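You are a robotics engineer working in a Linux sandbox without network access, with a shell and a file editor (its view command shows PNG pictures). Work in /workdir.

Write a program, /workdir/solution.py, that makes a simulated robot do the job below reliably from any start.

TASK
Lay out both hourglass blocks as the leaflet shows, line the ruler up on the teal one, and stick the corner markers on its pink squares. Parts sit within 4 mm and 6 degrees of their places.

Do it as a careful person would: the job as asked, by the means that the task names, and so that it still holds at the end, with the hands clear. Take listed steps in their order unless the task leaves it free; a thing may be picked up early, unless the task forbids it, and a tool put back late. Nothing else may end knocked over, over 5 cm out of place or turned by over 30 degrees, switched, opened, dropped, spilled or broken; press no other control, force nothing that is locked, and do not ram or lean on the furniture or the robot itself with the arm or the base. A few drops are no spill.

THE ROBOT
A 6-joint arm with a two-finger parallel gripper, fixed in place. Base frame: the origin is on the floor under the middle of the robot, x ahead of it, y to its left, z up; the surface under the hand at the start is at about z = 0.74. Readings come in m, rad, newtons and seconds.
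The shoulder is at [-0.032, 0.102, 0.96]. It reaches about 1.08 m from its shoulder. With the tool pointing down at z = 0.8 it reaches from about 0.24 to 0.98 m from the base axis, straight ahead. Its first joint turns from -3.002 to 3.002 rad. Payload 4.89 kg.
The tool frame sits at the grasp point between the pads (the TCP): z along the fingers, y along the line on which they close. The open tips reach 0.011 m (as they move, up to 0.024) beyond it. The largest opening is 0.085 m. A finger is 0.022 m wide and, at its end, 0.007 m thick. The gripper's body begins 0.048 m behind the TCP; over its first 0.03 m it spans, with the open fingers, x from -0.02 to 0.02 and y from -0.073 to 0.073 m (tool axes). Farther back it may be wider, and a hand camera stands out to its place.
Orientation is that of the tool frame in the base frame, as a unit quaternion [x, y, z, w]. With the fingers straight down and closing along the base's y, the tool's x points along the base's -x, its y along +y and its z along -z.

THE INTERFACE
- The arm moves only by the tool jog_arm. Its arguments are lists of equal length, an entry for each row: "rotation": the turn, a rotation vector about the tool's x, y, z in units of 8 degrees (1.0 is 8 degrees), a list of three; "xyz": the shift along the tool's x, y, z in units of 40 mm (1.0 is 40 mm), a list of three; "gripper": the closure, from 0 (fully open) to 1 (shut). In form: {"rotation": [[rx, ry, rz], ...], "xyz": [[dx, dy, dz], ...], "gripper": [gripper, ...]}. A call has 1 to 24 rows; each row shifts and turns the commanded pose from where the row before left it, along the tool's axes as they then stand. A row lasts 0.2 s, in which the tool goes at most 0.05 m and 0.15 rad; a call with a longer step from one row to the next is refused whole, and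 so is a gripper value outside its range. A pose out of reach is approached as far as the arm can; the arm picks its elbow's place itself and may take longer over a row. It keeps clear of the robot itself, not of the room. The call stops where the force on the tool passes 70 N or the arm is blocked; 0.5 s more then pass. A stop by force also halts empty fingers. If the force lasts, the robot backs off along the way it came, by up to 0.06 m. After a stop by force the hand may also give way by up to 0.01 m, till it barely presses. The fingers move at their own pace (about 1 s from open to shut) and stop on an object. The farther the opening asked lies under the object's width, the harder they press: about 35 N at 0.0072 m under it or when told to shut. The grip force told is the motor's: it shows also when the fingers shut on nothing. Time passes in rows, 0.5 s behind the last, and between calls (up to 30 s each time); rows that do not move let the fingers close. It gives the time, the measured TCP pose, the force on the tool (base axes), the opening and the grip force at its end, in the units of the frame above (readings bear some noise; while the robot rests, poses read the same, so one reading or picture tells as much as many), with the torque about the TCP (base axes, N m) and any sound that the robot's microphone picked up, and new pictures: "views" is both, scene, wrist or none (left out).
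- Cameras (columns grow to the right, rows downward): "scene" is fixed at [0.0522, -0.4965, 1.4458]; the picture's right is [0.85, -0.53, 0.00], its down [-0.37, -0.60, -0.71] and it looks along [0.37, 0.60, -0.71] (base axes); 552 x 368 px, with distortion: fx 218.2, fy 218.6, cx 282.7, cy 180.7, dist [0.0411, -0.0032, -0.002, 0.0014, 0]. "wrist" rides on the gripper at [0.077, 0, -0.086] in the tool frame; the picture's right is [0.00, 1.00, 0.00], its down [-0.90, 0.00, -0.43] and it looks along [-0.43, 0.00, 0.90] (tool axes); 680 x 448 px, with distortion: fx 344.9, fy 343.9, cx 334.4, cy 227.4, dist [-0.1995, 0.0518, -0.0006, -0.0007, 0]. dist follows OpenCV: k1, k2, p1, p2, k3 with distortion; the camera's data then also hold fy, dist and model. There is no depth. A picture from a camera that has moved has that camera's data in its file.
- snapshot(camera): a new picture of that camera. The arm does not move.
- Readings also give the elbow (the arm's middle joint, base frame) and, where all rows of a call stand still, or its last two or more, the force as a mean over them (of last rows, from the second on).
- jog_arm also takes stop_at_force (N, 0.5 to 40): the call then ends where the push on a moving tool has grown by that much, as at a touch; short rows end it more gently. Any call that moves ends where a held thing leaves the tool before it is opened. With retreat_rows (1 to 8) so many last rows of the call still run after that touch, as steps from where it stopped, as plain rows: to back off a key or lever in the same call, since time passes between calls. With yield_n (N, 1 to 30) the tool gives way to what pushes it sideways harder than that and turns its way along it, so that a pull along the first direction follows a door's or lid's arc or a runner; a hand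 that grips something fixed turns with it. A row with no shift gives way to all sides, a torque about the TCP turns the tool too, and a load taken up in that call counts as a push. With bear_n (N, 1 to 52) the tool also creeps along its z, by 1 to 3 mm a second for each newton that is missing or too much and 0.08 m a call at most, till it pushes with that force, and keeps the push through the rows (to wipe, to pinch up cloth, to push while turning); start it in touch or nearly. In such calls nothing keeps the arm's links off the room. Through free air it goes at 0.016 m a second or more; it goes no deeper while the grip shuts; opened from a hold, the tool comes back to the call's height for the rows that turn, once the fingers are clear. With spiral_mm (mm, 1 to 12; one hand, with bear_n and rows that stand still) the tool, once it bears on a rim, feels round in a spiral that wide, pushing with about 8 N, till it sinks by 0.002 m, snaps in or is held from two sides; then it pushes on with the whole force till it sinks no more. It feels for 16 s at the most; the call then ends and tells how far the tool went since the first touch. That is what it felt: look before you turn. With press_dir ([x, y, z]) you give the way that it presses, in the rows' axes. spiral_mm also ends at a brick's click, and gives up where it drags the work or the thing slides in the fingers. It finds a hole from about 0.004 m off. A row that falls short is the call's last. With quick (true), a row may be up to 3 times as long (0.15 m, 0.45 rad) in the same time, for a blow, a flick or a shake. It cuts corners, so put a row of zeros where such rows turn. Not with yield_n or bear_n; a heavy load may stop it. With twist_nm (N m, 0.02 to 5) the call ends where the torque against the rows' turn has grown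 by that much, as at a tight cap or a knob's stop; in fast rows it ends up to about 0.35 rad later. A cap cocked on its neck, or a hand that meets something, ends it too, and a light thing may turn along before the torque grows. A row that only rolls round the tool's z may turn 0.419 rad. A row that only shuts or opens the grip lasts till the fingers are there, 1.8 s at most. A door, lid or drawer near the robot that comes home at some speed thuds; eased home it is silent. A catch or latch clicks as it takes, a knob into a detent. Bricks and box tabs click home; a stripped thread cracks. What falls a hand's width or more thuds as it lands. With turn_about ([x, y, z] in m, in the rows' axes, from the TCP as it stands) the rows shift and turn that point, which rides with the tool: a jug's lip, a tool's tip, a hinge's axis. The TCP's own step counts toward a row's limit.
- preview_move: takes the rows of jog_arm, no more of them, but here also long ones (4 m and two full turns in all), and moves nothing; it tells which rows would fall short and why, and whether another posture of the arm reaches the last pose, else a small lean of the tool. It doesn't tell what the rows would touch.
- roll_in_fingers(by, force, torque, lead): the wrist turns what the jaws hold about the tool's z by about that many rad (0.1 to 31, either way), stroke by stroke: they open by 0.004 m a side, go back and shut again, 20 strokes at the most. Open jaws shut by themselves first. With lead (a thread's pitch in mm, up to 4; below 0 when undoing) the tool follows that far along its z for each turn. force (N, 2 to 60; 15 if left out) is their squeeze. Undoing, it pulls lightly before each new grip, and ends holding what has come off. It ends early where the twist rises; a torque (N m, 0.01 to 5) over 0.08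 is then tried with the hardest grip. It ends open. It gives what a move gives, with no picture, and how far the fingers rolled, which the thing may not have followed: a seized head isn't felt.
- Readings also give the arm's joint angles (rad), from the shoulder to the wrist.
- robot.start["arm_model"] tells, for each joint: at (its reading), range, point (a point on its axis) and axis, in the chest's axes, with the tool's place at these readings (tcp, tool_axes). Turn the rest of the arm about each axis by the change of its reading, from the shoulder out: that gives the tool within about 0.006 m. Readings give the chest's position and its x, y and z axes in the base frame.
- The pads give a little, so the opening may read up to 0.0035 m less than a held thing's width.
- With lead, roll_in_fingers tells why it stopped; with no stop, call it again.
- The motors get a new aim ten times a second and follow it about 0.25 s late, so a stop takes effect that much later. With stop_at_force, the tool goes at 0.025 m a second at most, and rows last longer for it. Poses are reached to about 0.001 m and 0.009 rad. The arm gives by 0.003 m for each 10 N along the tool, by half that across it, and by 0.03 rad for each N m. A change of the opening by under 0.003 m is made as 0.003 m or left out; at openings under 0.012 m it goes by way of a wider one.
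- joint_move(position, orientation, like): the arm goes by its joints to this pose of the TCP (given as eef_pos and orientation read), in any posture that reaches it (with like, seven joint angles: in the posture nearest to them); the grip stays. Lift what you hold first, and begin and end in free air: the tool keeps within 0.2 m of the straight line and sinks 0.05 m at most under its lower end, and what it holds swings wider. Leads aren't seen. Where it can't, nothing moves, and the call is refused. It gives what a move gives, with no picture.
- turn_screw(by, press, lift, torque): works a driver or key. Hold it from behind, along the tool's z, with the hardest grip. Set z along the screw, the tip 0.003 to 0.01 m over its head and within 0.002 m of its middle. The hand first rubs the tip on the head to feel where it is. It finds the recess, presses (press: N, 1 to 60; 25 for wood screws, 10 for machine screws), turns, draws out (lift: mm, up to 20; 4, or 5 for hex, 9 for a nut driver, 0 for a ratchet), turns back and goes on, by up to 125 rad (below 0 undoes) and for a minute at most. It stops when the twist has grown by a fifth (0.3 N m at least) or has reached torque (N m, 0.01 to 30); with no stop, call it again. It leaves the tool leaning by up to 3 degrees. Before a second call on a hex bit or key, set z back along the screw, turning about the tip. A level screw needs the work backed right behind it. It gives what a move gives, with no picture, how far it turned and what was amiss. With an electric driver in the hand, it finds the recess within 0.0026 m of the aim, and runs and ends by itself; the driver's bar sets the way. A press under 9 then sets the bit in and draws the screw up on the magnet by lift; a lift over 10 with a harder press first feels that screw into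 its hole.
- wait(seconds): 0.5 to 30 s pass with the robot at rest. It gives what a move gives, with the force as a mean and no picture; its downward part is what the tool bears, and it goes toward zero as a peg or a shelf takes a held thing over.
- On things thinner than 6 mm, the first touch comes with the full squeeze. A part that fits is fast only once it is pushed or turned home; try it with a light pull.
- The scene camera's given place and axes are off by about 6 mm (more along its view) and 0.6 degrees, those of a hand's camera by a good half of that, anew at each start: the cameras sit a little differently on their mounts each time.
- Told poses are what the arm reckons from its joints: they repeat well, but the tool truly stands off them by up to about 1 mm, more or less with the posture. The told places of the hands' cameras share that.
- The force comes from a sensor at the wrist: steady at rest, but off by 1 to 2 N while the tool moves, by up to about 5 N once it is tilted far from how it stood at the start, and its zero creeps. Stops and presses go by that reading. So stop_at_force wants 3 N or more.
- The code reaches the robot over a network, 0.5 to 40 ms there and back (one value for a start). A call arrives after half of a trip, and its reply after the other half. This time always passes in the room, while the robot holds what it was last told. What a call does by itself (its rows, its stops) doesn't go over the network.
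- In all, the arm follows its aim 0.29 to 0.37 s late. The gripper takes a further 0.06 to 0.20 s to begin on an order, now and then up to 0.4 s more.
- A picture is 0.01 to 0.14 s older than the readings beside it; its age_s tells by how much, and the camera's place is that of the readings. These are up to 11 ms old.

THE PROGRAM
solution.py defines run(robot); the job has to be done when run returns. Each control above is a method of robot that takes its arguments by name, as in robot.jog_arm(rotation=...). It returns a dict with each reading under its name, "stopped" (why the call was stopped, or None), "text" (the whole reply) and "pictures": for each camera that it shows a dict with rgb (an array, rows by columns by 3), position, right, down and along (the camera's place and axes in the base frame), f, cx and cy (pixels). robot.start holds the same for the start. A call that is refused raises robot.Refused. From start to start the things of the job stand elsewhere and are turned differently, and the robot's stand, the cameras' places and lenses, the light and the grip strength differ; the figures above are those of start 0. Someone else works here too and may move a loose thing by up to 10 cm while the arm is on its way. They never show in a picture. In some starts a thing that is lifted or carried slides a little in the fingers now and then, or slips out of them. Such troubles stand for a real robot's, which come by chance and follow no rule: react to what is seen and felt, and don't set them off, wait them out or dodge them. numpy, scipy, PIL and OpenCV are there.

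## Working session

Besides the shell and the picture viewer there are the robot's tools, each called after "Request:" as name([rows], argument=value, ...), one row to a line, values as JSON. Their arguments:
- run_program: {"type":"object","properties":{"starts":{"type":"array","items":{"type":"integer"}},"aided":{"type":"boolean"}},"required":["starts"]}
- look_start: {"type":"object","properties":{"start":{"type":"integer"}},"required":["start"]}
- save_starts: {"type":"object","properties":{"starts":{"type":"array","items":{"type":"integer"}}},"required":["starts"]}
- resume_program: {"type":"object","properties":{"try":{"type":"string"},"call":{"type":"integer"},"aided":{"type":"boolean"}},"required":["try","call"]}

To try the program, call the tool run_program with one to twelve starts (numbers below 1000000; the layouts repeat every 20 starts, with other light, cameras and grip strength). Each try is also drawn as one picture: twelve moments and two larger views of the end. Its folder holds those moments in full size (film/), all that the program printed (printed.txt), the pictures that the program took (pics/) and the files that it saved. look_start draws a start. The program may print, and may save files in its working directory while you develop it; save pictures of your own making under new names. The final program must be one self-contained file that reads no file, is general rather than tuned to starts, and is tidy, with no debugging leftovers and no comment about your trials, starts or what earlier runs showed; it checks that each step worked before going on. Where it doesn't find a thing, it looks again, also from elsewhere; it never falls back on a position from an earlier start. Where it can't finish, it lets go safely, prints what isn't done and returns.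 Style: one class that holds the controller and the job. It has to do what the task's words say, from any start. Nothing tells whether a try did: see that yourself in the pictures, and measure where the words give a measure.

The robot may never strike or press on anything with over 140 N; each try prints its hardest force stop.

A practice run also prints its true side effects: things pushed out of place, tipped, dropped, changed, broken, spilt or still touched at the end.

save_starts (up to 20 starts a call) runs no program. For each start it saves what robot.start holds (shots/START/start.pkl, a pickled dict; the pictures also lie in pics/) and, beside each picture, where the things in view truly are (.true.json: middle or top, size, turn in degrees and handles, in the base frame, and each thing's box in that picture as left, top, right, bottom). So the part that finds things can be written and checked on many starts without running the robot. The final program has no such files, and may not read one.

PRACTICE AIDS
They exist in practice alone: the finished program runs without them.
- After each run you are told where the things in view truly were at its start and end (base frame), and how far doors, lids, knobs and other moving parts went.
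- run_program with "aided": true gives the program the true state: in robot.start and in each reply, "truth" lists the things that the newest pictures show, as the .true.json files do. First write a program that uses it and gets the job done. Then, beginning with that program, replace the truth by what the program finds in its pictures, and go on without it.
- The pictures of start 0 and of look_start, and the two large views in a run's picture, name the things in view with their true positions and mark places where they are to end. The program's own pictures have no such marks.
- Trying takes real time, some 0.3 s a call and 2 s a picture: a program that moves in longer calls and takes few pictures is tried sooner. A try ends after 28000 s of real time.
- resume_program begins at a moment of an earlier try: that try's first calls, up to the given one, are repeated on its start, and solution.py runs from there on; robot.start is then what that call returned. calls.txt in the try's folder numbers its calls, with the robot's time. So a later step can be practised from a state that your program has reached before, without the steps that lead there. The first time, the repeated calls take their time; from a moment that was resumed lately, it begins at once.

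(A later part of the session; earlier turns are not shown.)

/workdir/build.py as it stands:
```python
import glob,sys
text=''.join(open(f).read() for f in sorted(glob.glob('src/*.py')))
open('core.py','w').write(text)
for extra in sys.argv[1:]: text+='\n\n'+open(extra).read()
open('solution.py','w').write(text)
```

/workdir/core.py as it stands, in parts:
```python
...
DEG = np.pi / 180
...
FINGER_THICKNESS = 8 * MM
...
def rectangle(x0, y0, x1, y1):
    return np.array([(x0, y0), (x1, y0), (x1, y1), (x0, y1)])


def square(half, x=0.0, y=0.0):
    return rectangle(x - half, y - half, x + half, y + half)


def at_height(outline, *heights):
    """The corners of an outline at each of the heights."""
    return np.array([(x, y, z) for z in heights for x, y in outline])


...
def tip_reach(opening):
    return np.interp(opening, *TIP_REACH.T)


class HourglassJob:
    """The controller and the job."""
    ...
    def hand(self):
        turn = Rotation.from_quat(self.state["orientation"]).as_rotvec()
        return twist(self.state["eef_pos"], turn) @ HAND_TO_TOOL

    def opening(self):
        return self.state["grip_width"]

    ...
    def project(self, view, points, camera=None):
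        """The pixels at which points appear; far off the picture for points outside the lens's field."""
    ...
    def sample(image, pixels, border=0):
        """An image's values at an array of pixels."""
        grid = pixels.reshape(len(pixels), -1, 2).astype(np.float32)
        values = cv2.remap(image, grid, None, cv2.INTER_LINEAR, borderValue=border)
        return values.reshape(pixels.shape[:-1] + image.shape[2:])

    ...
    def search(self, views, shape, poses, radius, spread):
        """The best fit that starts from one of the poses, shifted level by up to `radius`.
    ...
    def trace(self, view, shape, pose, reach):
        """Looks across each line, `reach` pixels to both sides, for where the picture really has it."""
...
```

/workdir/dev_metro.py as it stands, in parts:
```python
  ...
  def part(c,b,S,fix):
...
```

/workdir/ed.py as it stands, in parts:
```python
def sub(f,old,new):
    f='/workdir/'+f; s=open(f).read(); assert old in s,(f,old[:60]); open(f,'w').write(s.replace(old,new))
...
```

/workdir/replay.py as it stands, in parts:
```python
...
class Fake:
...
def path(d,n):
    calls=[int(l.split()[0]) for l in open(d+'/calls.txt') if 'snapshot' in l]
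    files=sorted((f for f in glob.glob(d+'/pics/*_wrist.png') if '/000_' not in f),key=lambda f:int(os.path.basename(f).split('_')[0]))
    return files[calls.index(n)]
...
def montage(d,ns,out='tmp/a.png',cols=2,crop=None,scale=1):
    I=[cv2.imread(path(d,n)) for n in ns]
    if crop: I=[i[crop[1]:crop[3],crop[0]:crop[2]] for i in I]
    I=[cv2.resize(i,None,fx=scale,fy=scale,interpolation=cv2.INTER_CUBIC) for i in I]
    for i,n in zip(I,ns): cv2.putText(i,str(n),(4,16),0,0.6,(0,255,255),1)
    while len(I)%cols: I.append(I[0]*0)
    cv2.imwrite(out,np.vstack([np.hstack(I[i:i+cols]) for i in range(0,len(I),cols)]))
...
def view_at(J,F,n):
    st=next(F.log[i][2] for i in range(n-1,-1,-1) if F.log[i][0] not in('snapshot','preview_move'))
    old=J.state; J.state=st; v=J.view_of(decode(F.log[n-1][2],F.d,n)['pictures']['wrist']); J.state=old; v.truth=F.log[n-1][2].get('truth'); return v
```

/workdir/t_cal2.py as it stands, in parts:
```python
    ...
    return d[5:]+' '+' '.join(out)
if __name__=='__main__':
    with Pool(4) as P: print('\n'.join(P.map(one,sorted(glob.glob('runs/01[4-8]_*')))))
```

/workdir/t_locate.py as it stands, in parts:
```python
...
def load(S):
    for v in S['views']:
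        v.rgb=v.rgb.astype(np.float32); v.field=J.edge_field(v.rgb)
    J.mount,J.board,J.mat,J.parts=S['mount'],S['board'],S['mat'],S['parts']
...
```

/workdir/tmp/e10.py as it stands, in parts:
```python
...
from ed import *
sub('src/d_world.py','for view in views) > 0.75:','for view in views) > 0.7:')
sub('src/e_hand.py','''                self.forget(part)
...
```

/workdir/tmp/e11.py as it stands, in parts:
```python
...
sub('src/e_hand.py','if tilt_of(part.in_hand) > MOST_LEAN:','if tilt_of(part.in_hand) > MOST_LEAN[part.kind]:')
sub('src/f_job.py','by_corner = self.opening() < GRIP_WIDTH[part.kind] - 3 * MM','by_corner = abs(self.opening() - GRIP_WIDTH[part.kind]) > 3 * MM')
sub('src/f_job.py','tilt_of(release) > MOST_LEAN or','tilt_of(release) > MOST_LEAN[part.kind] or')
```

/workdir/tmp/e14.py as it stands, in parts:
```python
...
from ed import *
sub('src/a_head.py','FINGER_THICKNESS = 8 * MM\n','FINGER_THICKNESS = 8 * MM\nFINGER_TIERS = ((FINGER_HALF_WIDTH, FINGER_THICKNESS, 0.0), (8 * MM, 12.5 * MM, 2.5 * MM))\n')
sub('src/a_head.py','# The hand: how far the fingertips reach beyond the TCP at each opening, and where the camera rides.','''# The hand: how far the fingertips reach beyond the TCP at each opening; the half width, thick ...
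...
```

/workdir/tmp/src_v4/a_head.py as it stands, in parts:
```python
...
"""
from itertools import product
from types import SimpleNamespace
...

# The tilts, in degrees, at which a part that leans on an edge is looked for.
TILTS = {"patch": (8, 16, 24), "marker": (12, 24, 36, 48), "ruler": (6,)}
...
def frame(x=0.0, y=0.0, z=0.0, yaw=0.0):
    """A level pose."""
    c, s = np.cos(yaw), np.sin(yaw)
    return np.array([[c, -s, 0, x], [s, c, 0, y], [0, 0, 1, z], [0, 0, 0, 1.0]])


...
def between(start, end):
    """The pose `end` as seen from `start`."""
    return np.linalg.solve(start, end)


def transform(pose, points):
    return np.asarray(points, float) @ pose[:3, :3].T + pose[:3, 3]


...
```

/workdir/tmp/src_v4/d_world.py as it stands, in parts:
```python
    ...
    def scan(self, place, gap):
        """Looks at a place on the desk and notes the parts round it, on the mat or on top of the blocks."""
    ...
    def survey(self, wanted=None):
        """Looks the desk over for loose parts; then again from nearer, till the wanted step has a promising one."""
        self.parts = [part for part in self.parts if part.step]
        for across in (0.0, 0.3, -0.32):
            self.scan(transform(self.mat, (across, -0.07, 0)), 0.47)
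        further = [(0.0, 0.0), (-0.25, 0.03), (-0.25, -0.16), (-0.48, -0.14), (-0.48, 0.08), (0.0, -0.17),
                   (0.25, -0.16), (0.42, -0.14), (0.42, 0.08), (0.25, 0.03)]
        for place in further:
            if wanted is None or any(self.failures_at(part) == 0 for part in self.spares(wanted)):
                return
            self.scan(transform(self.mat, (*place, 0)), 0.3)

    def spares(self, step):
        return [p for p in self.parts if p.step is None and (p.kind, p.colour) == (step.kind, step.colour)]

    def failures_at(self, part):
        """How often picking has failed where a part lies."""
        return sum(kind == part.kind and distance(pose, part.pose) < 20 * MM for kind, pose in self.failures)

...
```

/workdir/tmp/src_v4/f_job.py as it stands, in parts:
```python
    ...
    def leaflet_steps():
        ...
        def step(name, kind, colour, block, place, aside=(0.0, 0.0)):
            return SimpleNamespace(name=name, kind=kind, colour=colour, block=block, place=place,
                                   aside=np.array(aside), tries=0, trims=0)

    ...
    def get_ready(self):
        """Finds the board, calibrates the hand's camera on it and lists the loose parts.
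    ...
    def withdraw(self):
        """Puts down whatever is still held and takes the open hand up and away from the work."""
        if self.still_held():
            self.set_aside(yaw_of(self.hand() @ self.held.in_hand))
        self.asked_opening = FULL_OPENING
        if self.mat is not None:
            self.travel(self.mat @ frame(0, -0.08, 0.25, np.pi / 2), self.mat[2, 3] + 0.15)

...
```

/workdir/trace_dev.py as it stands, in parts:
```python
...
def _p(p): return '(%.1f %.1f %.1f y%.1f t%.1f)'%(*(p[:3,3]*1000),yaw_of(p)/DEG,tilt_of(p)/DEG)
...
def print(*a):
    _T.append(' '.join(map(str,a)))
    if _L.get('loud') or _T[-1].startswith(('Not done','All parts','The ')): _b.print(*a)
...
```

View /workdir/tmp/a.png

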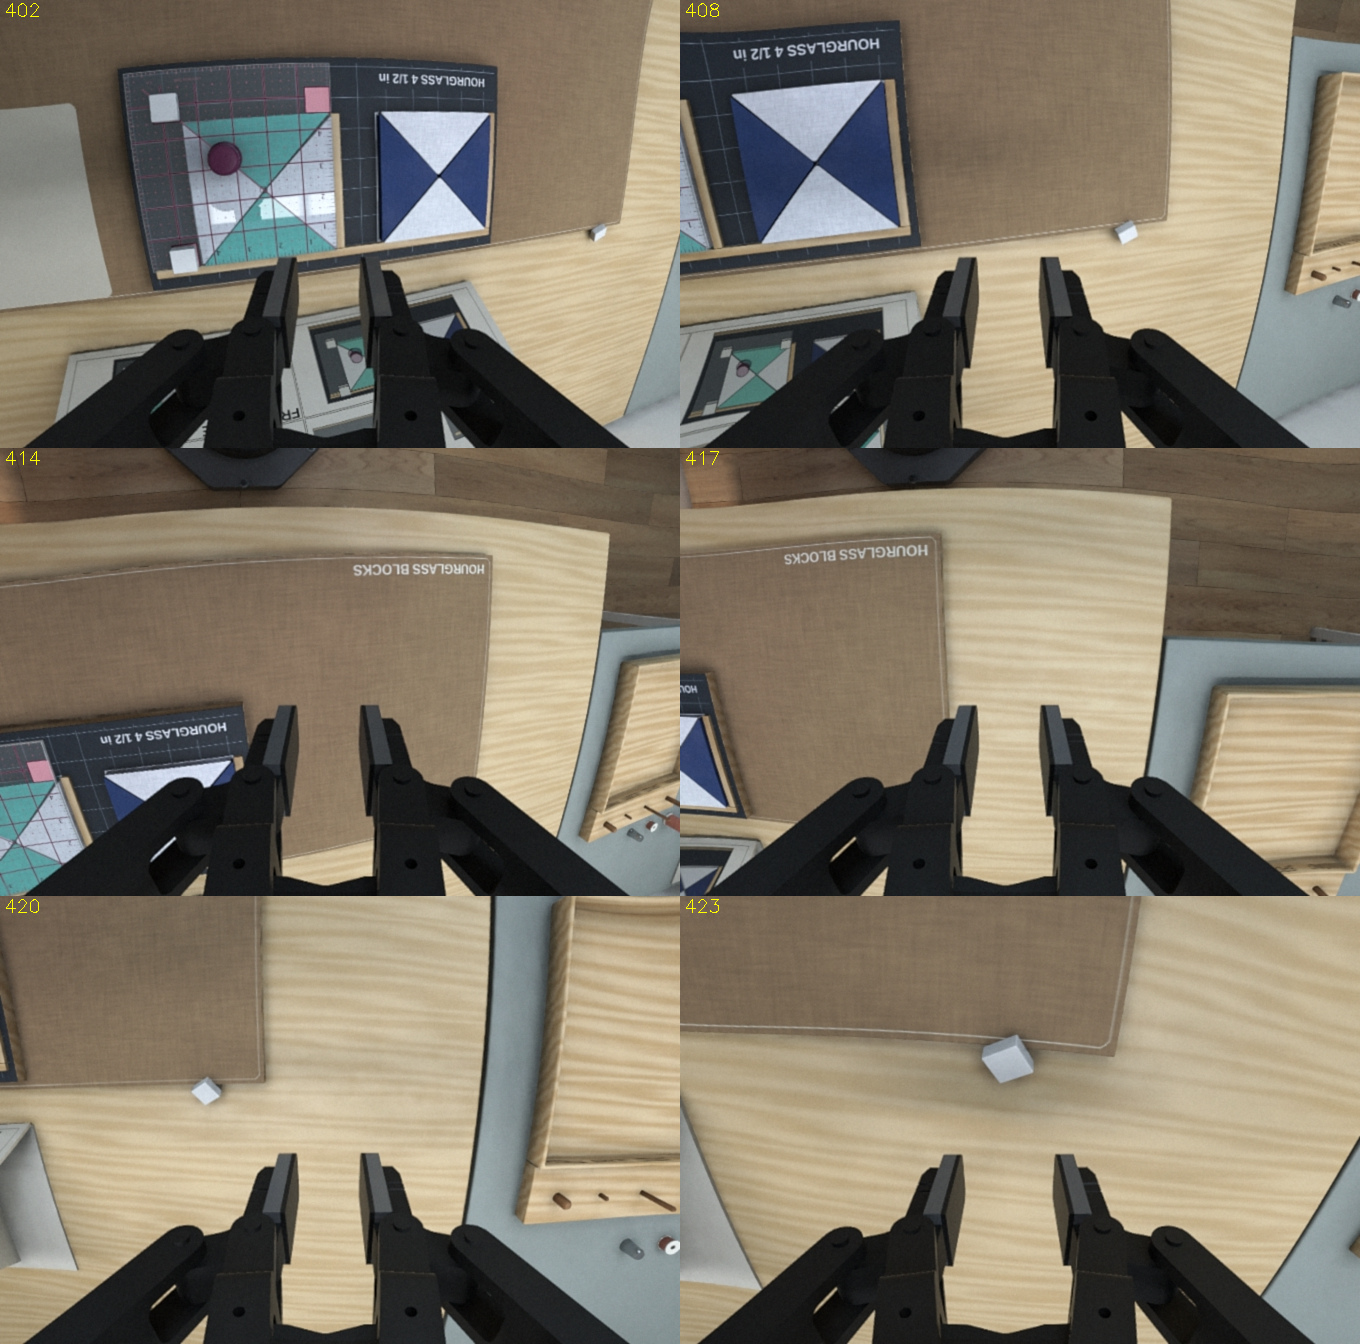

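```bash
cd /workdir && python3 - <<'E'
from ed import *
sub('src/d_world.py','''        """Looks the desk over for loose parts; then again from nearer, till the wanted step has a promising one."""
        self.parts = [part for part in self.parts if part.step]
        for across in (0.0, 0.3, -0.32):
            self.scan(transform(self.mat, (across, -0.07, 0)), 0.47)
        further = [(0.0, 0.0), (-0.25, 0.03), (-0.25, -0.16), (-0.48, -0.14), (-0.48, 0.08), (0.0, -0.17),
                   (0.25, -0.16), (0.42, -0.14), (0.42, 0.08), (0.25, 0.03)]
        for place in further:
            if wanted is None or any(self.failures_at(part) == 0 for part in self.spares(wanted)):
                return
            self.scan(transform(self.mat, (*place, 0)), 0.3)
''','''        """Looks the desk over for loose parts; then again from nearer, till the wanted step has a promising one."""
        self.parts = [part for part in self.parts if part.step]
        for place in OVERVIEWS:
            self.scan(transform(self.mat, (*place, 0)), 0.47)
        if wanted is not None:
            area = self.mat @ frame(*next(wanted.search_shifts))
            for place in CLOSE_VIEWS:
                if any(self.failures_at(part) == 0 for part in self.spares(wanted)):
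                    return
                self.scan(transform(area, (*place, 0)), 0.3)
''')
sub('src/f_job.py','aside=np.array(aside), tries=0, trims=0)','aside=np.array(aside), tries=0, trims=0, search_shifts=cycle(SEARCH_SHIFTS))')
sub('src/a_head.py','from itertools import product','from itertools import cycle, product')
sub('src/a_head.py','''# The tilts, in degrees,''','''# The places in the mat's frame that are looked at in a search. Each new search shifts the close views.
OVERVIEWS = ((0.0, -0.07), (0.3, -0.07), (-0.32, -0.07))
CLOSE_VIEWS = ((0.0, 0.0), (-0.25, 0.03), (-0.25, -0.16), (-0.48, -0.14), (-0.48, 0.08), (0.0, -0.17),
               (0.25, -0.16), (0.42, -0.14), (0.42, 0.08), (0.25, 0.03))
SEARCH_SHIFTS = ((0.0, 0.0), (0.06, 0.08), (-0.08, 0.08), (0.1, -0.05), (-0.1, -0.05))

# The tilts, in degrees,''')
E
cat > exp_search.py <<'E'
def _main(j):
    j.get_ready()
    st=j.steps[-1]; keep=j.spares; j.spares=lambda s:[]
    look=j.look_at
    def la(place,*a,**k):
        v=look(place,*a,**k); print('LOOK',(between(j.mat,frame(*place))[:2,3]*1000).round(),'hand',_p(between(j.mat,j.hand()))); return v
    j.look_at=la
    for _ in range(5): j.survey(st)
    j.withdraw()
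E
python3 build.py trace_dev.py exp_search.py
```

```text
(no output)
```

Request:
run_program(starts=[7,15,9], aided=true)

```text
start 7: the program ran to its end; ended at 315 s after 263 calls; force stops 0; side effects: none; picture: runs/026_start7/film.png
truly, at the start (base frame, m): gridded layout board middle [0.538, 0.357, 0.756], turned -45.0 degrees; white triangle patch middle [0.394, 0.529, 0.752], turned 45.0 degrees; navy triangle patch middle [0.195, 0.487, 0.752], turned 57.0 degrees; white triangle patch middle [0.754, -0.031, 0.751], turned -33.0 degrees; navy triangle patch middle [0.373, 0.289, 0.752], turned 171.0 degrees; teal triangle patch middle [0.333, 0.571, 0.752], turned 45.0 degrees; white triangle patch middle [0.629, -0.051, 0.749], turned -43.0 degrees; teal triangle patch middle [0.28, 0.439, 0.752], turned -135.0 degrees; white triangle patch middle [0.474, 0.168, 0.752], turned -49.0 degrees; knobbed square ruler middle [0.844, 0.145, 0.761], turned -10.0 degrees; white corner marker middle [0.282, 0.671, 0.752], turned -149.0 degrees; white corner marker middle [0.325, 0.371, 0.752], turned -20.0 degrees; white corner marker middle [0.379, 0.667, 0.75], turned -152.0 degrees; brown project board middle [0.499, 0.318, 0.744], turned -45.0 degrees; hourglass blocks leaflet middle [0.724, 0.532, 0.873], turned -51.0 degrees
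truly, at the end (base frame, m): gridded layout board middle [0.538, 0.357, 0.756], turned -45.0 degrees; white triangle patch middle [0.394, 0.529, 0.752], turned 45.0 degrees; navy triangle patch middle [0.195, 0.487, 0.752], turned 57.0 degrees; white triangle patch middle [0.754, -0.031, 0.751], turned -33.0 degrees; navy triangle patch middle [0.373, 0.289, 0.752], turned 171.0 degrees; teal triangle patch middle [0.333, 0.571, 0.752], turned 45.0 degrees; white triangle patch middle [0.629, -0.051, 0.749], turned -43.0 degrees; teal triangle patch middle [0.28, 0.439, 0.752], turned -135.0 degrees; white triangle patch middle [0.474, 0.168, 0.752], turned -49.0 degrees; knobbed square ruler middle [0.844, 0.145, 0.761], turned -10.0 degrees; white corner marker middle [0.282, 0.671, 0.752], turned -149.0 degrees; white corner marker middle [0.325, 0.371, 0.752], turned -20.0 degrees; white corner marker middle [0.379, 0.667, 0.75], turned -152.0 degrees; brown project board middle [0.499, 0.318, 0.744], turned -45.0 degrees; hourglass blocks leaflet middle [0.724, 0.532, 0.873], turned -51.0 degrees

start 15: the program ran to its end; ended at 281 s after 245 calls; force stops 1, the hardest at 78 N; side effects: none; picture: runs/026_start15/film.png
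truly, at the start (base frame, m): gridded layout board middle [0.624, 0.341, 0.756], turned -44.0 degrees; white triangle patch middle [0.478, 0.512, 0.752], turned 46.0 degrees; navy triangle patch middle [0.29, 0.538, 0.752], turned 134.0 degrees; white triangle patch middle [0.739, -0.029, 0.752], turned 144.0 degrees; navy triangle patch middle [0.492, 0.231, 0.752], turned 52.0 degrees; teal triangle patch middle [0.362, 0.63, 0.752], turned -22.0 degrees; white triangle patch middle [0.776, 0.172, 0.752], turned -130.0 degrees; teal triangle patch middle [0.334, 0.385, 0.752], turned -112.0 degrees; white triangle patch middle [0.603, 0.149, 0.752], turned -58.0 degrees; knobbed square ruler middle [0.931, 0.133, 0.761], turned 131.0 degrees; white corner marker middle [0.436, 0.673, 0.75], turned -16.0 degrees; white corner marker middle [0.479, 0.629, 0.75], turned 74.0 degrees; white corner marker middle [0.195, 0.501, 0.752], turned 124.0 degrees
truly, at the end (base frame, m): gridded layout board middle [0.624, 0.341, 0.756], turned -44.0 degrees; white triangle patch middle [0.478, 0.512, 0.752], turned 46.0 degrees; navy triangle patch middle [0.29, 0.538, 0.752], turned 134.0 degrees; white triangle patch middle [0.739, -0.029, 0.752], turned 144.0 degrees; navy triangle patch middle [0.492, 0.231, 0.752], turned 52.0 degrees; teal triangle patch middle [0.362, 0.63, 0.752], turned -22.0 degrees; white triangle patch middle [0.776, 0.172, 0.752], turned -130.0 degrees; teal triangle patch middle [0.334, 0.385, 0.752], turned -112.0 degrees; white triangle patch middle [0.603, 0.149, 0.752], turned -58.0 degrees; knobbed square ruler middle [0.931, 0.133, 0.761], turned 131.0 degrees; white corner marker middle [0.436, 0.673, 0.75], turned -16.0 degrees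; white corner marker middle [0.479, 0.629, 0.75], turned 74.0 degrees; white corner marker middle [0.195, 0.501, 0.752], turned 124.0 degrees; brown project board middle [0.585, 0.302, 0.744], turned -44.0 degrees; hourglass blocks leaflet middle [0.83, 0.477, 0.873], turned -42.0 degrees

start 9: the program ran to its end; ended at 302 s after 261 calls; force stops 0; side effects: none; picture: runs/026_start9/film.png
truly, at the start (base frame, m): gridded layout board middle [0.529, 0.156, 0.756], turned -45.0 degrees; white triangle patch middle [0.387, 0.329, 0.752], turned 45.0 degrees; navy triangle patch middle [0.179, 0.305, 0.752], turned 102.0 degrees; white triangle patch middle [0.689, -0.237, 0.752], turned -129.0 degrees; navy triangle patch middle [0.347, 0.126, 0.752], turned 125.0 degrees; teal triangle patch middle [0.321, 0.395, 0.752], turned 45.0 degrees; white triangle patch middle [0.606, -0.126, 0.752], turned 48.0 degrees; teal triangle patch middle [0.264, 0.214, 0.752], turned 65.0 degrees; white triangle patch middle [0.431, -0.049, 0.752], turned 17.0 degrees; knobbed square ruler middle [0.742, -0.042, 0.761], turned -45.0 degrees; white corner marker middle [0.278, 0.475, 0.752], turned -116.0 degrees; white corner marker middle [0.343, 0.494, 0.75], turned -72.0 degrees; white corner marker middle [0.186, 0.465, 0.744], turned -115.0 degrees; brown project board middle [0.49, 0.117, 0.744], turned -45.0 degrees
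truly, at the end (base frame, m): gridded layout board middle [0.529, 0.156, 0.756], turned -45.0 degrees; white triangle patch middle [0.387, 0.329, 0.752], turned 45.0 degrees; navy triangle patch middle [0.179, 0.305, 0.752], turned 102.0 degrees; white triangle patch middle [0.689, -0.237, 0.752], turned -129.0 degrees; navy triangle patch middle [0.347, 0.126, 0.752], turned 125.0 degrees; teal triangle patch middle [0.321, 0.395, 0.752], turned 45.0 degrees; white triangle patch middle [0.606, -0.126, 0.752], turned 48.0 degrees; teal triangle patch middle [0.264, 0.214, 0.752], turned 65.0 degrees; white triangle patch middle [0.431, -0.049, 0.752], turned 17.0 degrees; knobbed square ruler middle [0.742, -0.042, 0.761], turned -45.0 degrees; white corner marker middle [0.278, 0.475, 0.752], turned -116.0 degrees; white corner marker middle [0.343, 0.494, 0.75], turned -72.0 degrees; white corner marker middle [0.186, 0.465, 0.744], turned -115.0 degrees; brown project board middle [0.49, 0.117, 0.744], turned -45.0 degrees; hourglass blocks leaflet middle [0.76, 0.268, 0.873], turned -45.0 degrees
```

```bash
cd /workdir && grep -B6 -A6 STOPPED runs/026_start15/trace.txt | grep -v SCAN | cut -c1-220; python3 - <<'E'
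import pickle, numpy as np
np.set_printoptions(suppress=True,precision=3,linewidth=170)
st,V=pickle.load(open('runs/026_start15/log.pkl','rb'))
for i,(k,kw,o) in enumerate(V):
    if o.get('stopped'):
        print(o['text'][:900]); print(o['eef_pos'],o['orientation'],o['joint angles'],o['elbow'])
        for j in range(i-4,i+3): print(j+1,V[j][0],len(V[j][1].get('xyz',[])),V[j][2].get('eef_pos'))
E
```

```text
LOOK [ 350. -210.] hand (353.2 -177.7 199.0 y90.0 t9.7)
LOOK [ 520. -190.] hand (518.5 -156.4 199.2 y89.8 t9.7)
   short  row 1, 2, 3 (row 1: joint 3 at its end (1 is at the shoulder); short by 0.021 m and 0.0 rad; no clear posture re
   short  row 1, 2 (row 1: joint 3 at its end (1 is at the shoulder); short by 0.022 m and 0.017 rad; no clear posture rea
   STOPPED 201 stopped in row 5: the force on the tool passed its limit at 78 N (the readings are from after the stop); the commanded pose is now the measured one [-15.1, 6.9, -0.9]
LOOK [520.  30.] hand (521.3 -29.8 207.0 y88.0 t8.3)
LOOK [350. -20.] hand (350.8 8.2 205.0 y90.8 t10.4)
 231 #205 survey w-p[-223,18,-1] w-p[121,-151,0] n-p[-16,-170,-2] t-p[-239,-172,-2] w-p[227,-14,2] p-r[365,68,1] w-p[343,-183,4] w-p[227,71,4] t-p[-389,22,2] n-p[-375,-93,-1] w-m[-418,-188,2] w-m[-366,102,1] w-m[-305,102
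LOOK [ -0. -70.] hand (0.8 -53.4 369.8 y89.9 t10.0)
time: 227.7
eef_pos: [0.9732, -0.0468, 0.9549]
orientation: [-0.368, 0.927, -0.007, 0.072]
ft_force: [-15.1, 6.9, -0.9]
wrist_torque: [-0.2, -0.72, -0.29]
grip_width: 0.083
finger_force: 0.0
joint angles: [-0.216, 1.115, 0.0, 0.367, 1.611, 1.501, -0.969]
elbow: [0.4339, -0.0751, 1.1469]
joints allow a turn about the tool's z of: [4.014, -1.92]
chest position: [-0.0002, 0.0001, 0.9601]
chest axes: [[1.0, 0.0, 0.0004], [0.0, 1.0, -0.0002], [-0.0004, 0.0002, 1.0]]
stops so far: 1, the hardest at 78 N
stopped in row 5: the force on the tool passed its limit at 78 N (the readings are from after the stop); the commanded pose is now the measured one
[0.9732, -0.0468, 0.9549] [-0.368, 0.927, -0.007, 0.072] [-0.216, 1.115, 0.0, 0.367, 1.611, 1.501, -0.969] [0.4339, -0.0751, 1.1469]
197 snapshot 0 None
198 preview_move 3 None
199 preview_move 2 None
200 preview_move 3 None
201 jog_arm 5 [0.9732, -0.0468, 0.9549]
202 snapshot 0 None
203 preview_move 3 None
```

View /workdir/runs/026_start15/film.png

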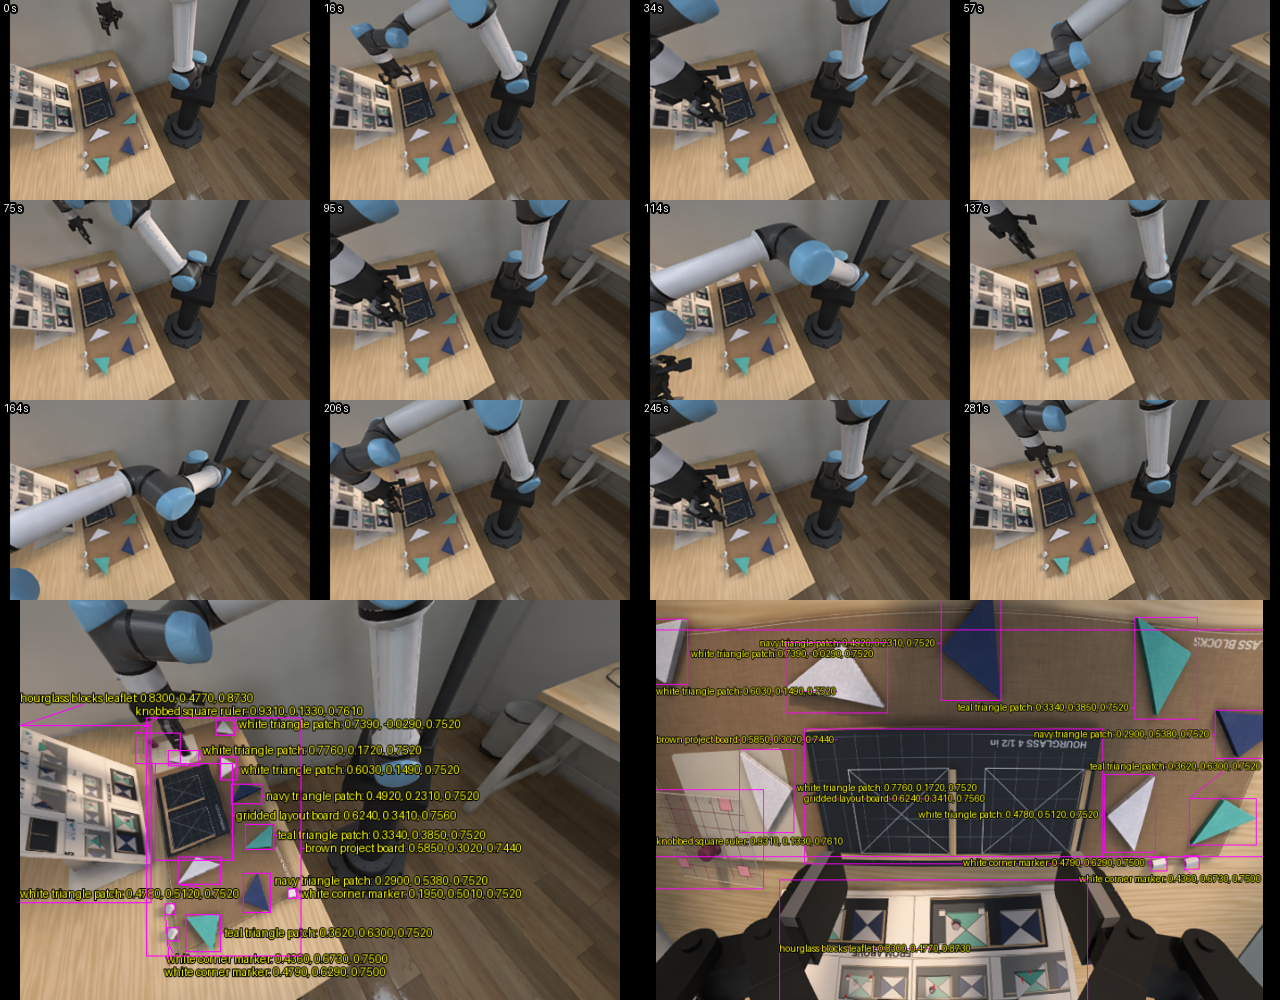

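```bash
cd /workdir && grep snapshot runs/026_start15/calls.txt | awk '$1>=185 && $1<=210{print $1}' | tr '\n' ' '; python3 - <<'E'
from replay import *
d='runs/026_start15'
calls=[int(l.split()[0]) for l in open(d+'/calls.txt') if 'snapshot' in l]
print(calls[:10])
montage(d,[194,197,202,205])
E
grep LOOK runs/026_start15/trace.txt | awk '{print}' | sed -n 1,70p | cut -c1-80 | grep -E "\[ ?(3|4|5)[0-9][0-9]\."
```

```text
185 188 191 194 197 202 205 208 [3, 6, 9, 12, 15, 18, 21, 24, 27, 30]
LOOK [300. -70.] hand (300.1 -54.3 370.0 y90.0 t10.2)
LOOK [ 420. -140.] hand (421.2 -108.3 200.3 y89.9 t9.9)
LOOK [420.  80.] hand (420.3 42.0 199.7 y89.9 t9.9)
LOOK [300. -70.] hand (300.9 -54.6 369.8 y89.8 t10.2)
LOOK [310. -80.] hand (311.9 -47.9 199.7 y90.0 t9.8)
LOOK [480. -60.] hand (481.8 -62.8 202.0 y90.1 t0.0)
LOOK [480. 160.] hand (481.2 55.9 173.6 y90.2 t29.8)
LOOK [480. 160.] hand (429.1 123.8 192.0 y88.7 t17.9)
LOOK [310. 110.] hand (311.7 106.9 202.2 y89.9 t0.2)
LOOK [300. -70.] hand (302.1 -54.5 369.0 y89.9 t9.8)
LOOK [340. -60.] hand (342.5 -27.3 199.0 y90.0 t9.7)
LOOK [340. 160.] hand (342.0 122.0 198.7 y90.1 t9.9)
LOOK [300. -70.] hand (302.7 -53.7 368.2 y90.0 t9.8)
LOOK [ 350. -210.] hand (353.2 -177.7 199.0 y90.0 t9.7)
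LOOK [ 520. -190.] hand (518.5 -156.4 199.2 y89.8 t9.7)
LOOK [520.  30.] hand (521.3 -29.8 207.0 y88.0 t8.3)
LOOK [350. -20.] hand (350.8 8.2 205.0 y90.8 t10.4)
LOOK [300. -70.] hand (301.3 -53.9 369.0 y89.8 t9.9)
LOOK [ 320. -190.] hand (321.2 -157.9 200.1 y89.9 t10.2)
LOOK [320.  30.] hand (320.7 62.2 200.9 y89.9 t9.8)
```

View /workdir/tmp/a.png

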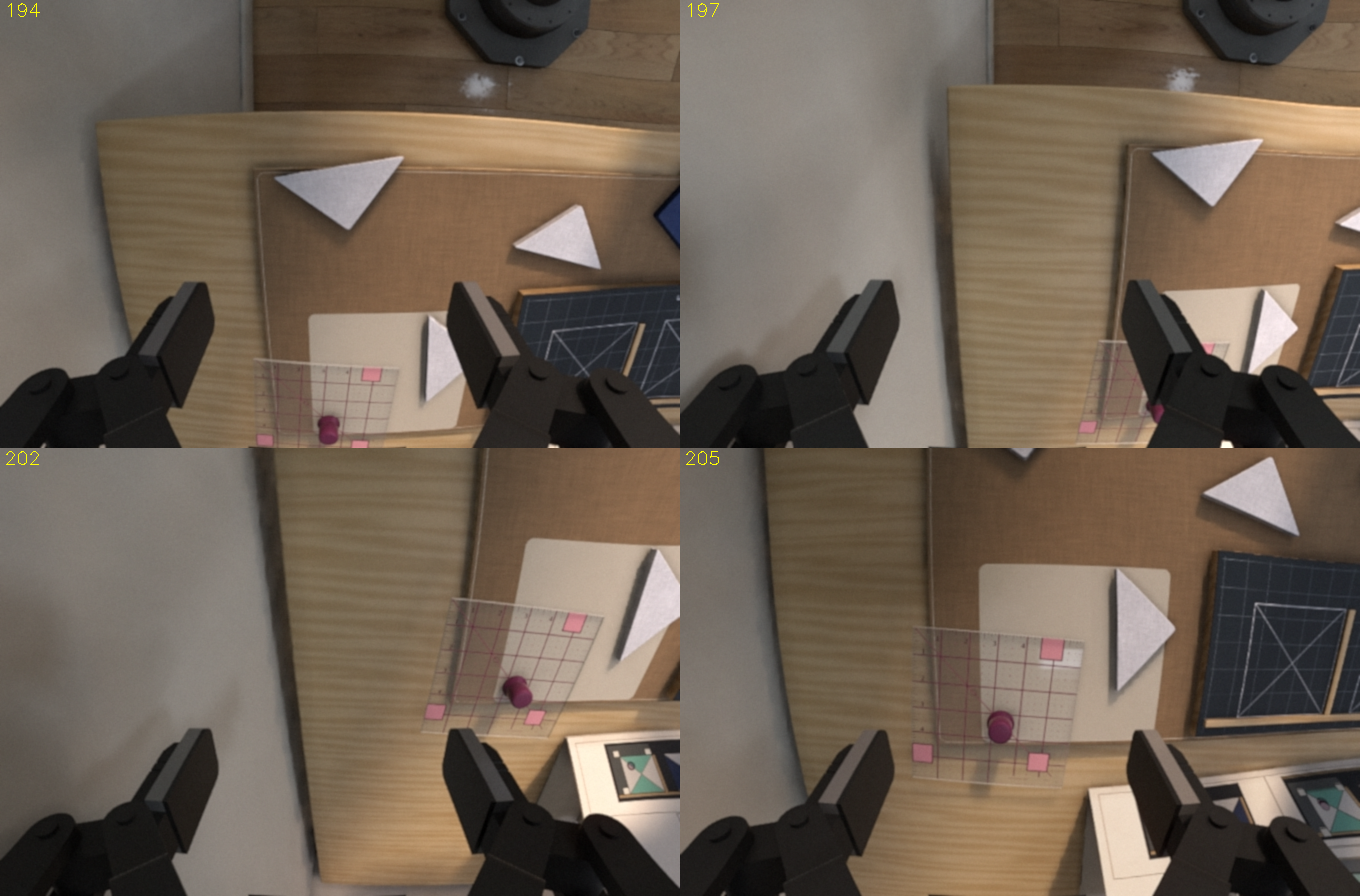

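```bash
cd /workdir && python3 - <<'E'
from replay import *
import glob
D=sorted(glob.glob('runs/024_*')+glob.glob('runs/025_*'),key=lambda d:int(d.split('start')[1])%20)
seen=set(); I=[]
for d in D:
    n=int(d.split('start')[1])
    if n%20 in seen: continue
    seen.add(n%20)
    calls=[int(l.split()[0]) for l in open(d+'/calls.txt') if 'snapshot' in l]
    k=int([l for l in open(d+'/trace.txt') if 'survey' in l][0].split()[1][1:]); i=calls.index(k)
    a=cv2.imread(path(d,calls[i-1]))[:330,:300]; b=cv2.imread(path(d,calls[i]))[:330,380:]
    im=cv2.resize(np.hstack([a,b]),None,fx=0.55,fy=0.55,interpolation=cv2.INTER_AREA); cv2.putText(im,str(n),(4,16),0,0.6,(0,255,255),2); I.append(cv2.copyMakeBorder(im,2,2,2,2,0))
cv2.imwrite('tmp/a.png',np.vstack([np.hstack(I[i:i+4]) for i in range(0,20,4)]))
E
```

```text
(no output)
```

View /workdir/tmp/a.png

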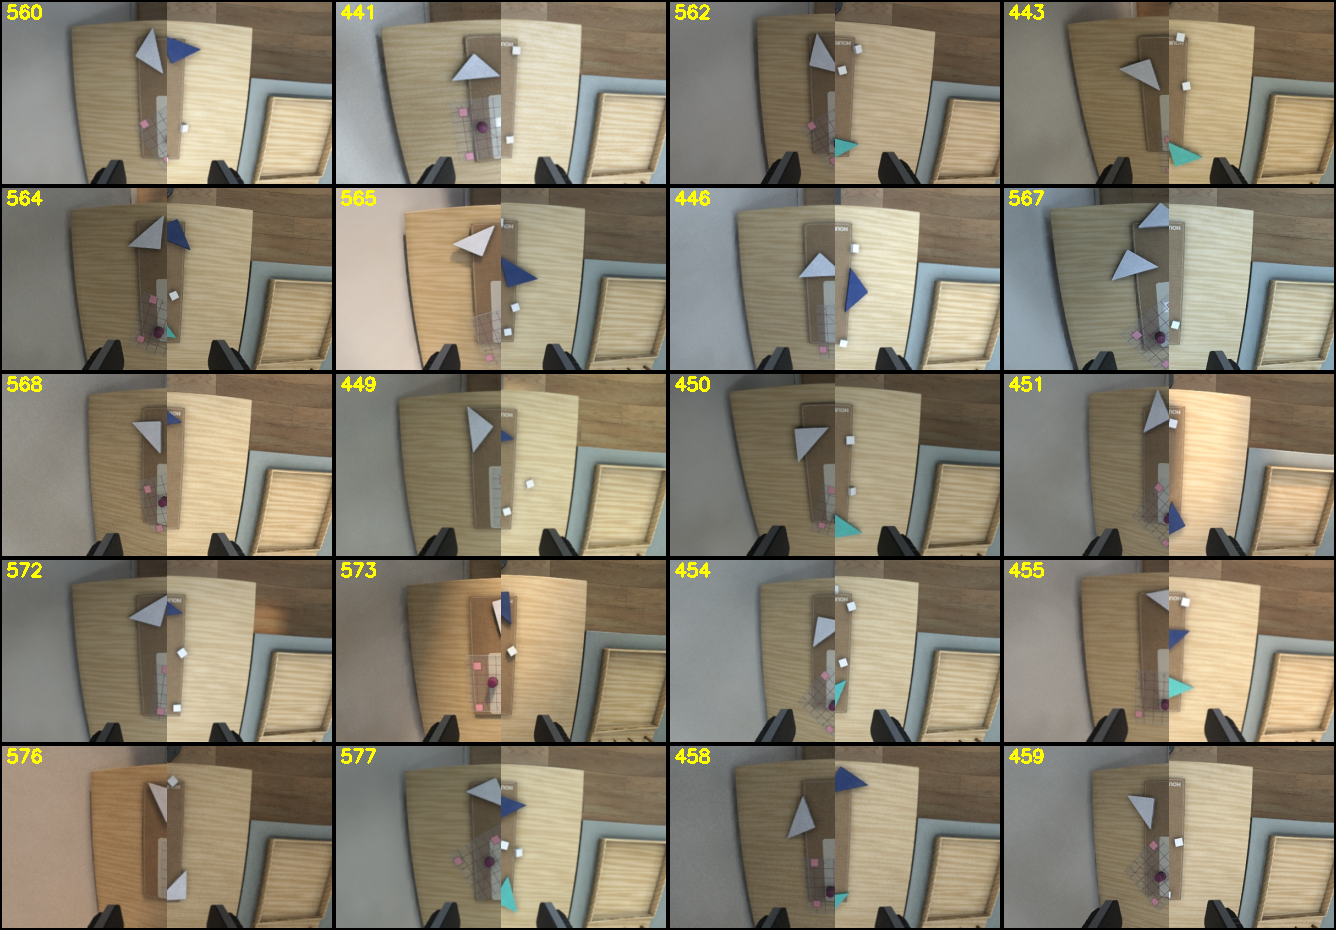

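```bash
cd /workdir && cat > t_wall.py <<'E'
from replay import *
from core import *
import re,sys
np.set_printoptions(suppress=True,precision=3,linewidth=170)
def matof(d):
    m=re.search(r'get_ready mat \(([-\d.]+) ([-\d.]+) ([-\d.]+) y([-\d.]+)',open(d+'/trace.txt').read()); v=list(map(float,m.groups())); return frame(v[0]/1e3,v[1]/1e3,v[2]/1e3,v[3]*DEG)
def corners(opening):
    tip, side = tip_reach(opening), opening / 2 + FINGER_THICKNESS
    return np.vstack([at_height(rectangle(-0.012, -side, 0.012, side), -tip),
                             at_height(rectangle(-0.021, -side - 0.027, 0.021, side + 0.027), 0.037 - tip),
                             at_height(rectangle(-0.105, -0.025, 0.06, 0.025), 0.075),
                             at_height(square(0.045), 0.32)])
if __name__=='__main__':
  for d in sorted(sum((glob.glob(g) for g in sys.argv[1:]),[]),key=lambda d:int(d.split('start')[1])%20):
    F=Fake(d); J=HourglassJob(F); mat=matof(d)
    calls=[int(l.split()[0]) for l in open(d+'/calls.txt') if 'snapshot' in l]
    k=int([l for l in open(d+'/trace.txt') if 'survey' in l][0].split()[1][1:]); i=calls.index(k)
    v=view_at(J,F,calls[i-1]); xs=np.arange(0.47,0.8,0.002); E=[]
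    for y in (-0.2,-0.1,0.0,0.1):
        P=transform(mat,[(x,y+dy,-0.008) for dy in np.linspace(-.02,.02,9) for x in xs]).reshape(9,-1,3); c=np.log(J.sample(v.rgb,J.project(v,P)).mean(0)+5)
        w=c[:,0]-c[:,2]; g=w[:-3]-w[3:]; E.append(xs[np.argmax(g)+1])
    best=(0,)
    for n,(kk,kw,o) in enumerate(F.log):
        if kk=='jog_arm':
            J.state=o; c=transform(between(mat,J.hand()),corners(J.opening())); j=c[:,0].argmax()
            best=max(best,(round(c[j,0],3),n+1,j//4,round(between(mat,J.hand())[0,3],3)))
    print(d[5:],np.array(E),'nearest',*best,'gap to edge %.3f'%(np.median(E)-best[0]))
E
python3 build.py trace_dev.py; python3 t_wall.py 'runs/024_*' 'runs/025_*' 'runs/026_*'; python3 - <<'E'
import pickle,numpy as np
np.set_printoptions(suppress=True,precision=3,linewidth=170)
st,V=pickle.load(open('/workdir/runs/026_start15/log.pkl','rb'))
m=st['arm_model']
for k in m: print(k,np.array(m[k]).tolist())
E
```

```text
025_start560 [0.596 0.598 0.598 0.602] nearest 0.599 196 3 0.448 gap to edge -0.001
024_start441 [0.606 0.606 0.606 0.486] nearest 0.616 303 3 0.456 gap to edge -0.010
025_start562 [0.546 0.548 0.55  0.552] nearest 0.592 163 3 0.444 gap to edge -0.043
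024_start443 [0.59  0.59  0.592 0.592] nearest 0.618 168 3 0.462 gap to edge -0.027
025_start564 [0.594 0.594 0.594 0.596] nearest 0.581 268 3 0.433 gap to edge 0.013
025_start565 [0.596 0.596 0.596 0.598] nearest 0.591 130 3 0.454 gap to edge 0.005
024_start446 [0.6 0.6 0.6 0.6] nearest 0.572 63 3 0.431 gap to edge 0.028
025_start567 [0.606 0.606 0.606 0.608] nearest 0.64 161 3 0.481 gap to edge -0.034
026_start7 [0.598 0.6   0.602 0.602] nearest 0.599 213 1 0.521 gap to edge 0.002
025_start568 [0.602 0.604 0.606 0.608] nearest 0.582 164 3 0.437 gap to edge 0.023
024_start449 [0.614 0.614 0.614 0.616] nearest 0.566 157 3 0.439 gap to edge 0.048
026_start9 [0.62  0.622 0.618 0.494] nearest 0.598 201 1 0.52 gap to edge 0.021
024_start450 [0.6   0.602 0.602 0.602] nearest 0.623 68 3 0.47 gap to edge -0.021
024_start451 [0.612 0.614 0.614 0.616] nearest 0.562 288 3 0.395 gap to edge 0.052
025_start572 [0.592 0.592 0.592 0.59 ] nearest 0.574 126 3 0.43 gap to edge 0.018
025_start573 [0.586 0.588 0.588 0.584] nearest 0.536 62 3 0.389 gap to edge 0.051
024_start454 [0.59 0.59 0.59 0.59] nearest 0.59 67 3 0.435 gap to edge 0.000
024_start455 [0.57  0.572 0.572 0.574] nearest 0.551 63 3 0.394 gap to edge 0.021
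025_start575 [0.578 0.58  0.58  0.582] nearest 0.552 68 3 0.395 gap to edge 0.028
026_start15 [0.578 0.58  0.582 0.582] nearest 0.596 201 1 0.521 gap to edge -0.015
025_start576 [0.596 0.598 0.598 0.598] nearest 0.55 87 3 0.405 gap to edge 0.048
025_start577 [0.594 0.596 0.596 0.596] nearest 0.599 343 3 0.434 gap to edge -0.003
024_start458 [0.604 0.604 0.604 0.604] nearest 0.627 198 3 0.471 gap to edge -0.023
025_start578 [0.596 0.598 0.598 0.6  ] nearest 0.627 62 3 0.471 gap to edge -0.029
024_start459 [0.598 0.596 0.596 0.596] nearest 0.614 166 3 0.464 gap to edge -0.018
at [-0.31713, 0.14556, 0.0, 1.66312, 1.80921, 1.5708, -0.31678]
range [[-2.96706, 2.96706], [-1.65806, 1.95477], [0.0, 0.0], [0.03491, 2.86234], [-1.15192, 4.76475], [-2.96706, 2.96706], [-3.05433, 3.05433]]
point [[0.06, 0.0, 0.0], [0.103, 0.1311, 0.0], [0.103, 0.1311, 0.0], [0.1207, -0.0126, 0.4205], [0.4827, -0.1314, 0.3281], [0.5223, -0.0107, 0.3281], [0.6174, -0.0419, 0.2282]]
axis [[0.0, 0.0, 1.0], [0.3119, 0.9501, 0.0], [0.0, 0.0, 0.0], [0.3119, 0.9501, 0.0], [-0.3119, -0.9501, 0.0], [-0.9501, 0.3119, -0.0006], [0.0006, -0.0001, -1.0]]
slides [False, False, False, False, False, False, False]
tcp [0.6175, -0.0419, 0.0862]
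tool_axes [[-1.0, 0.0003, -0.0006], [0.0003, 1.0, -0.0001], [0.0006, -0.0001, -1.0]]
```

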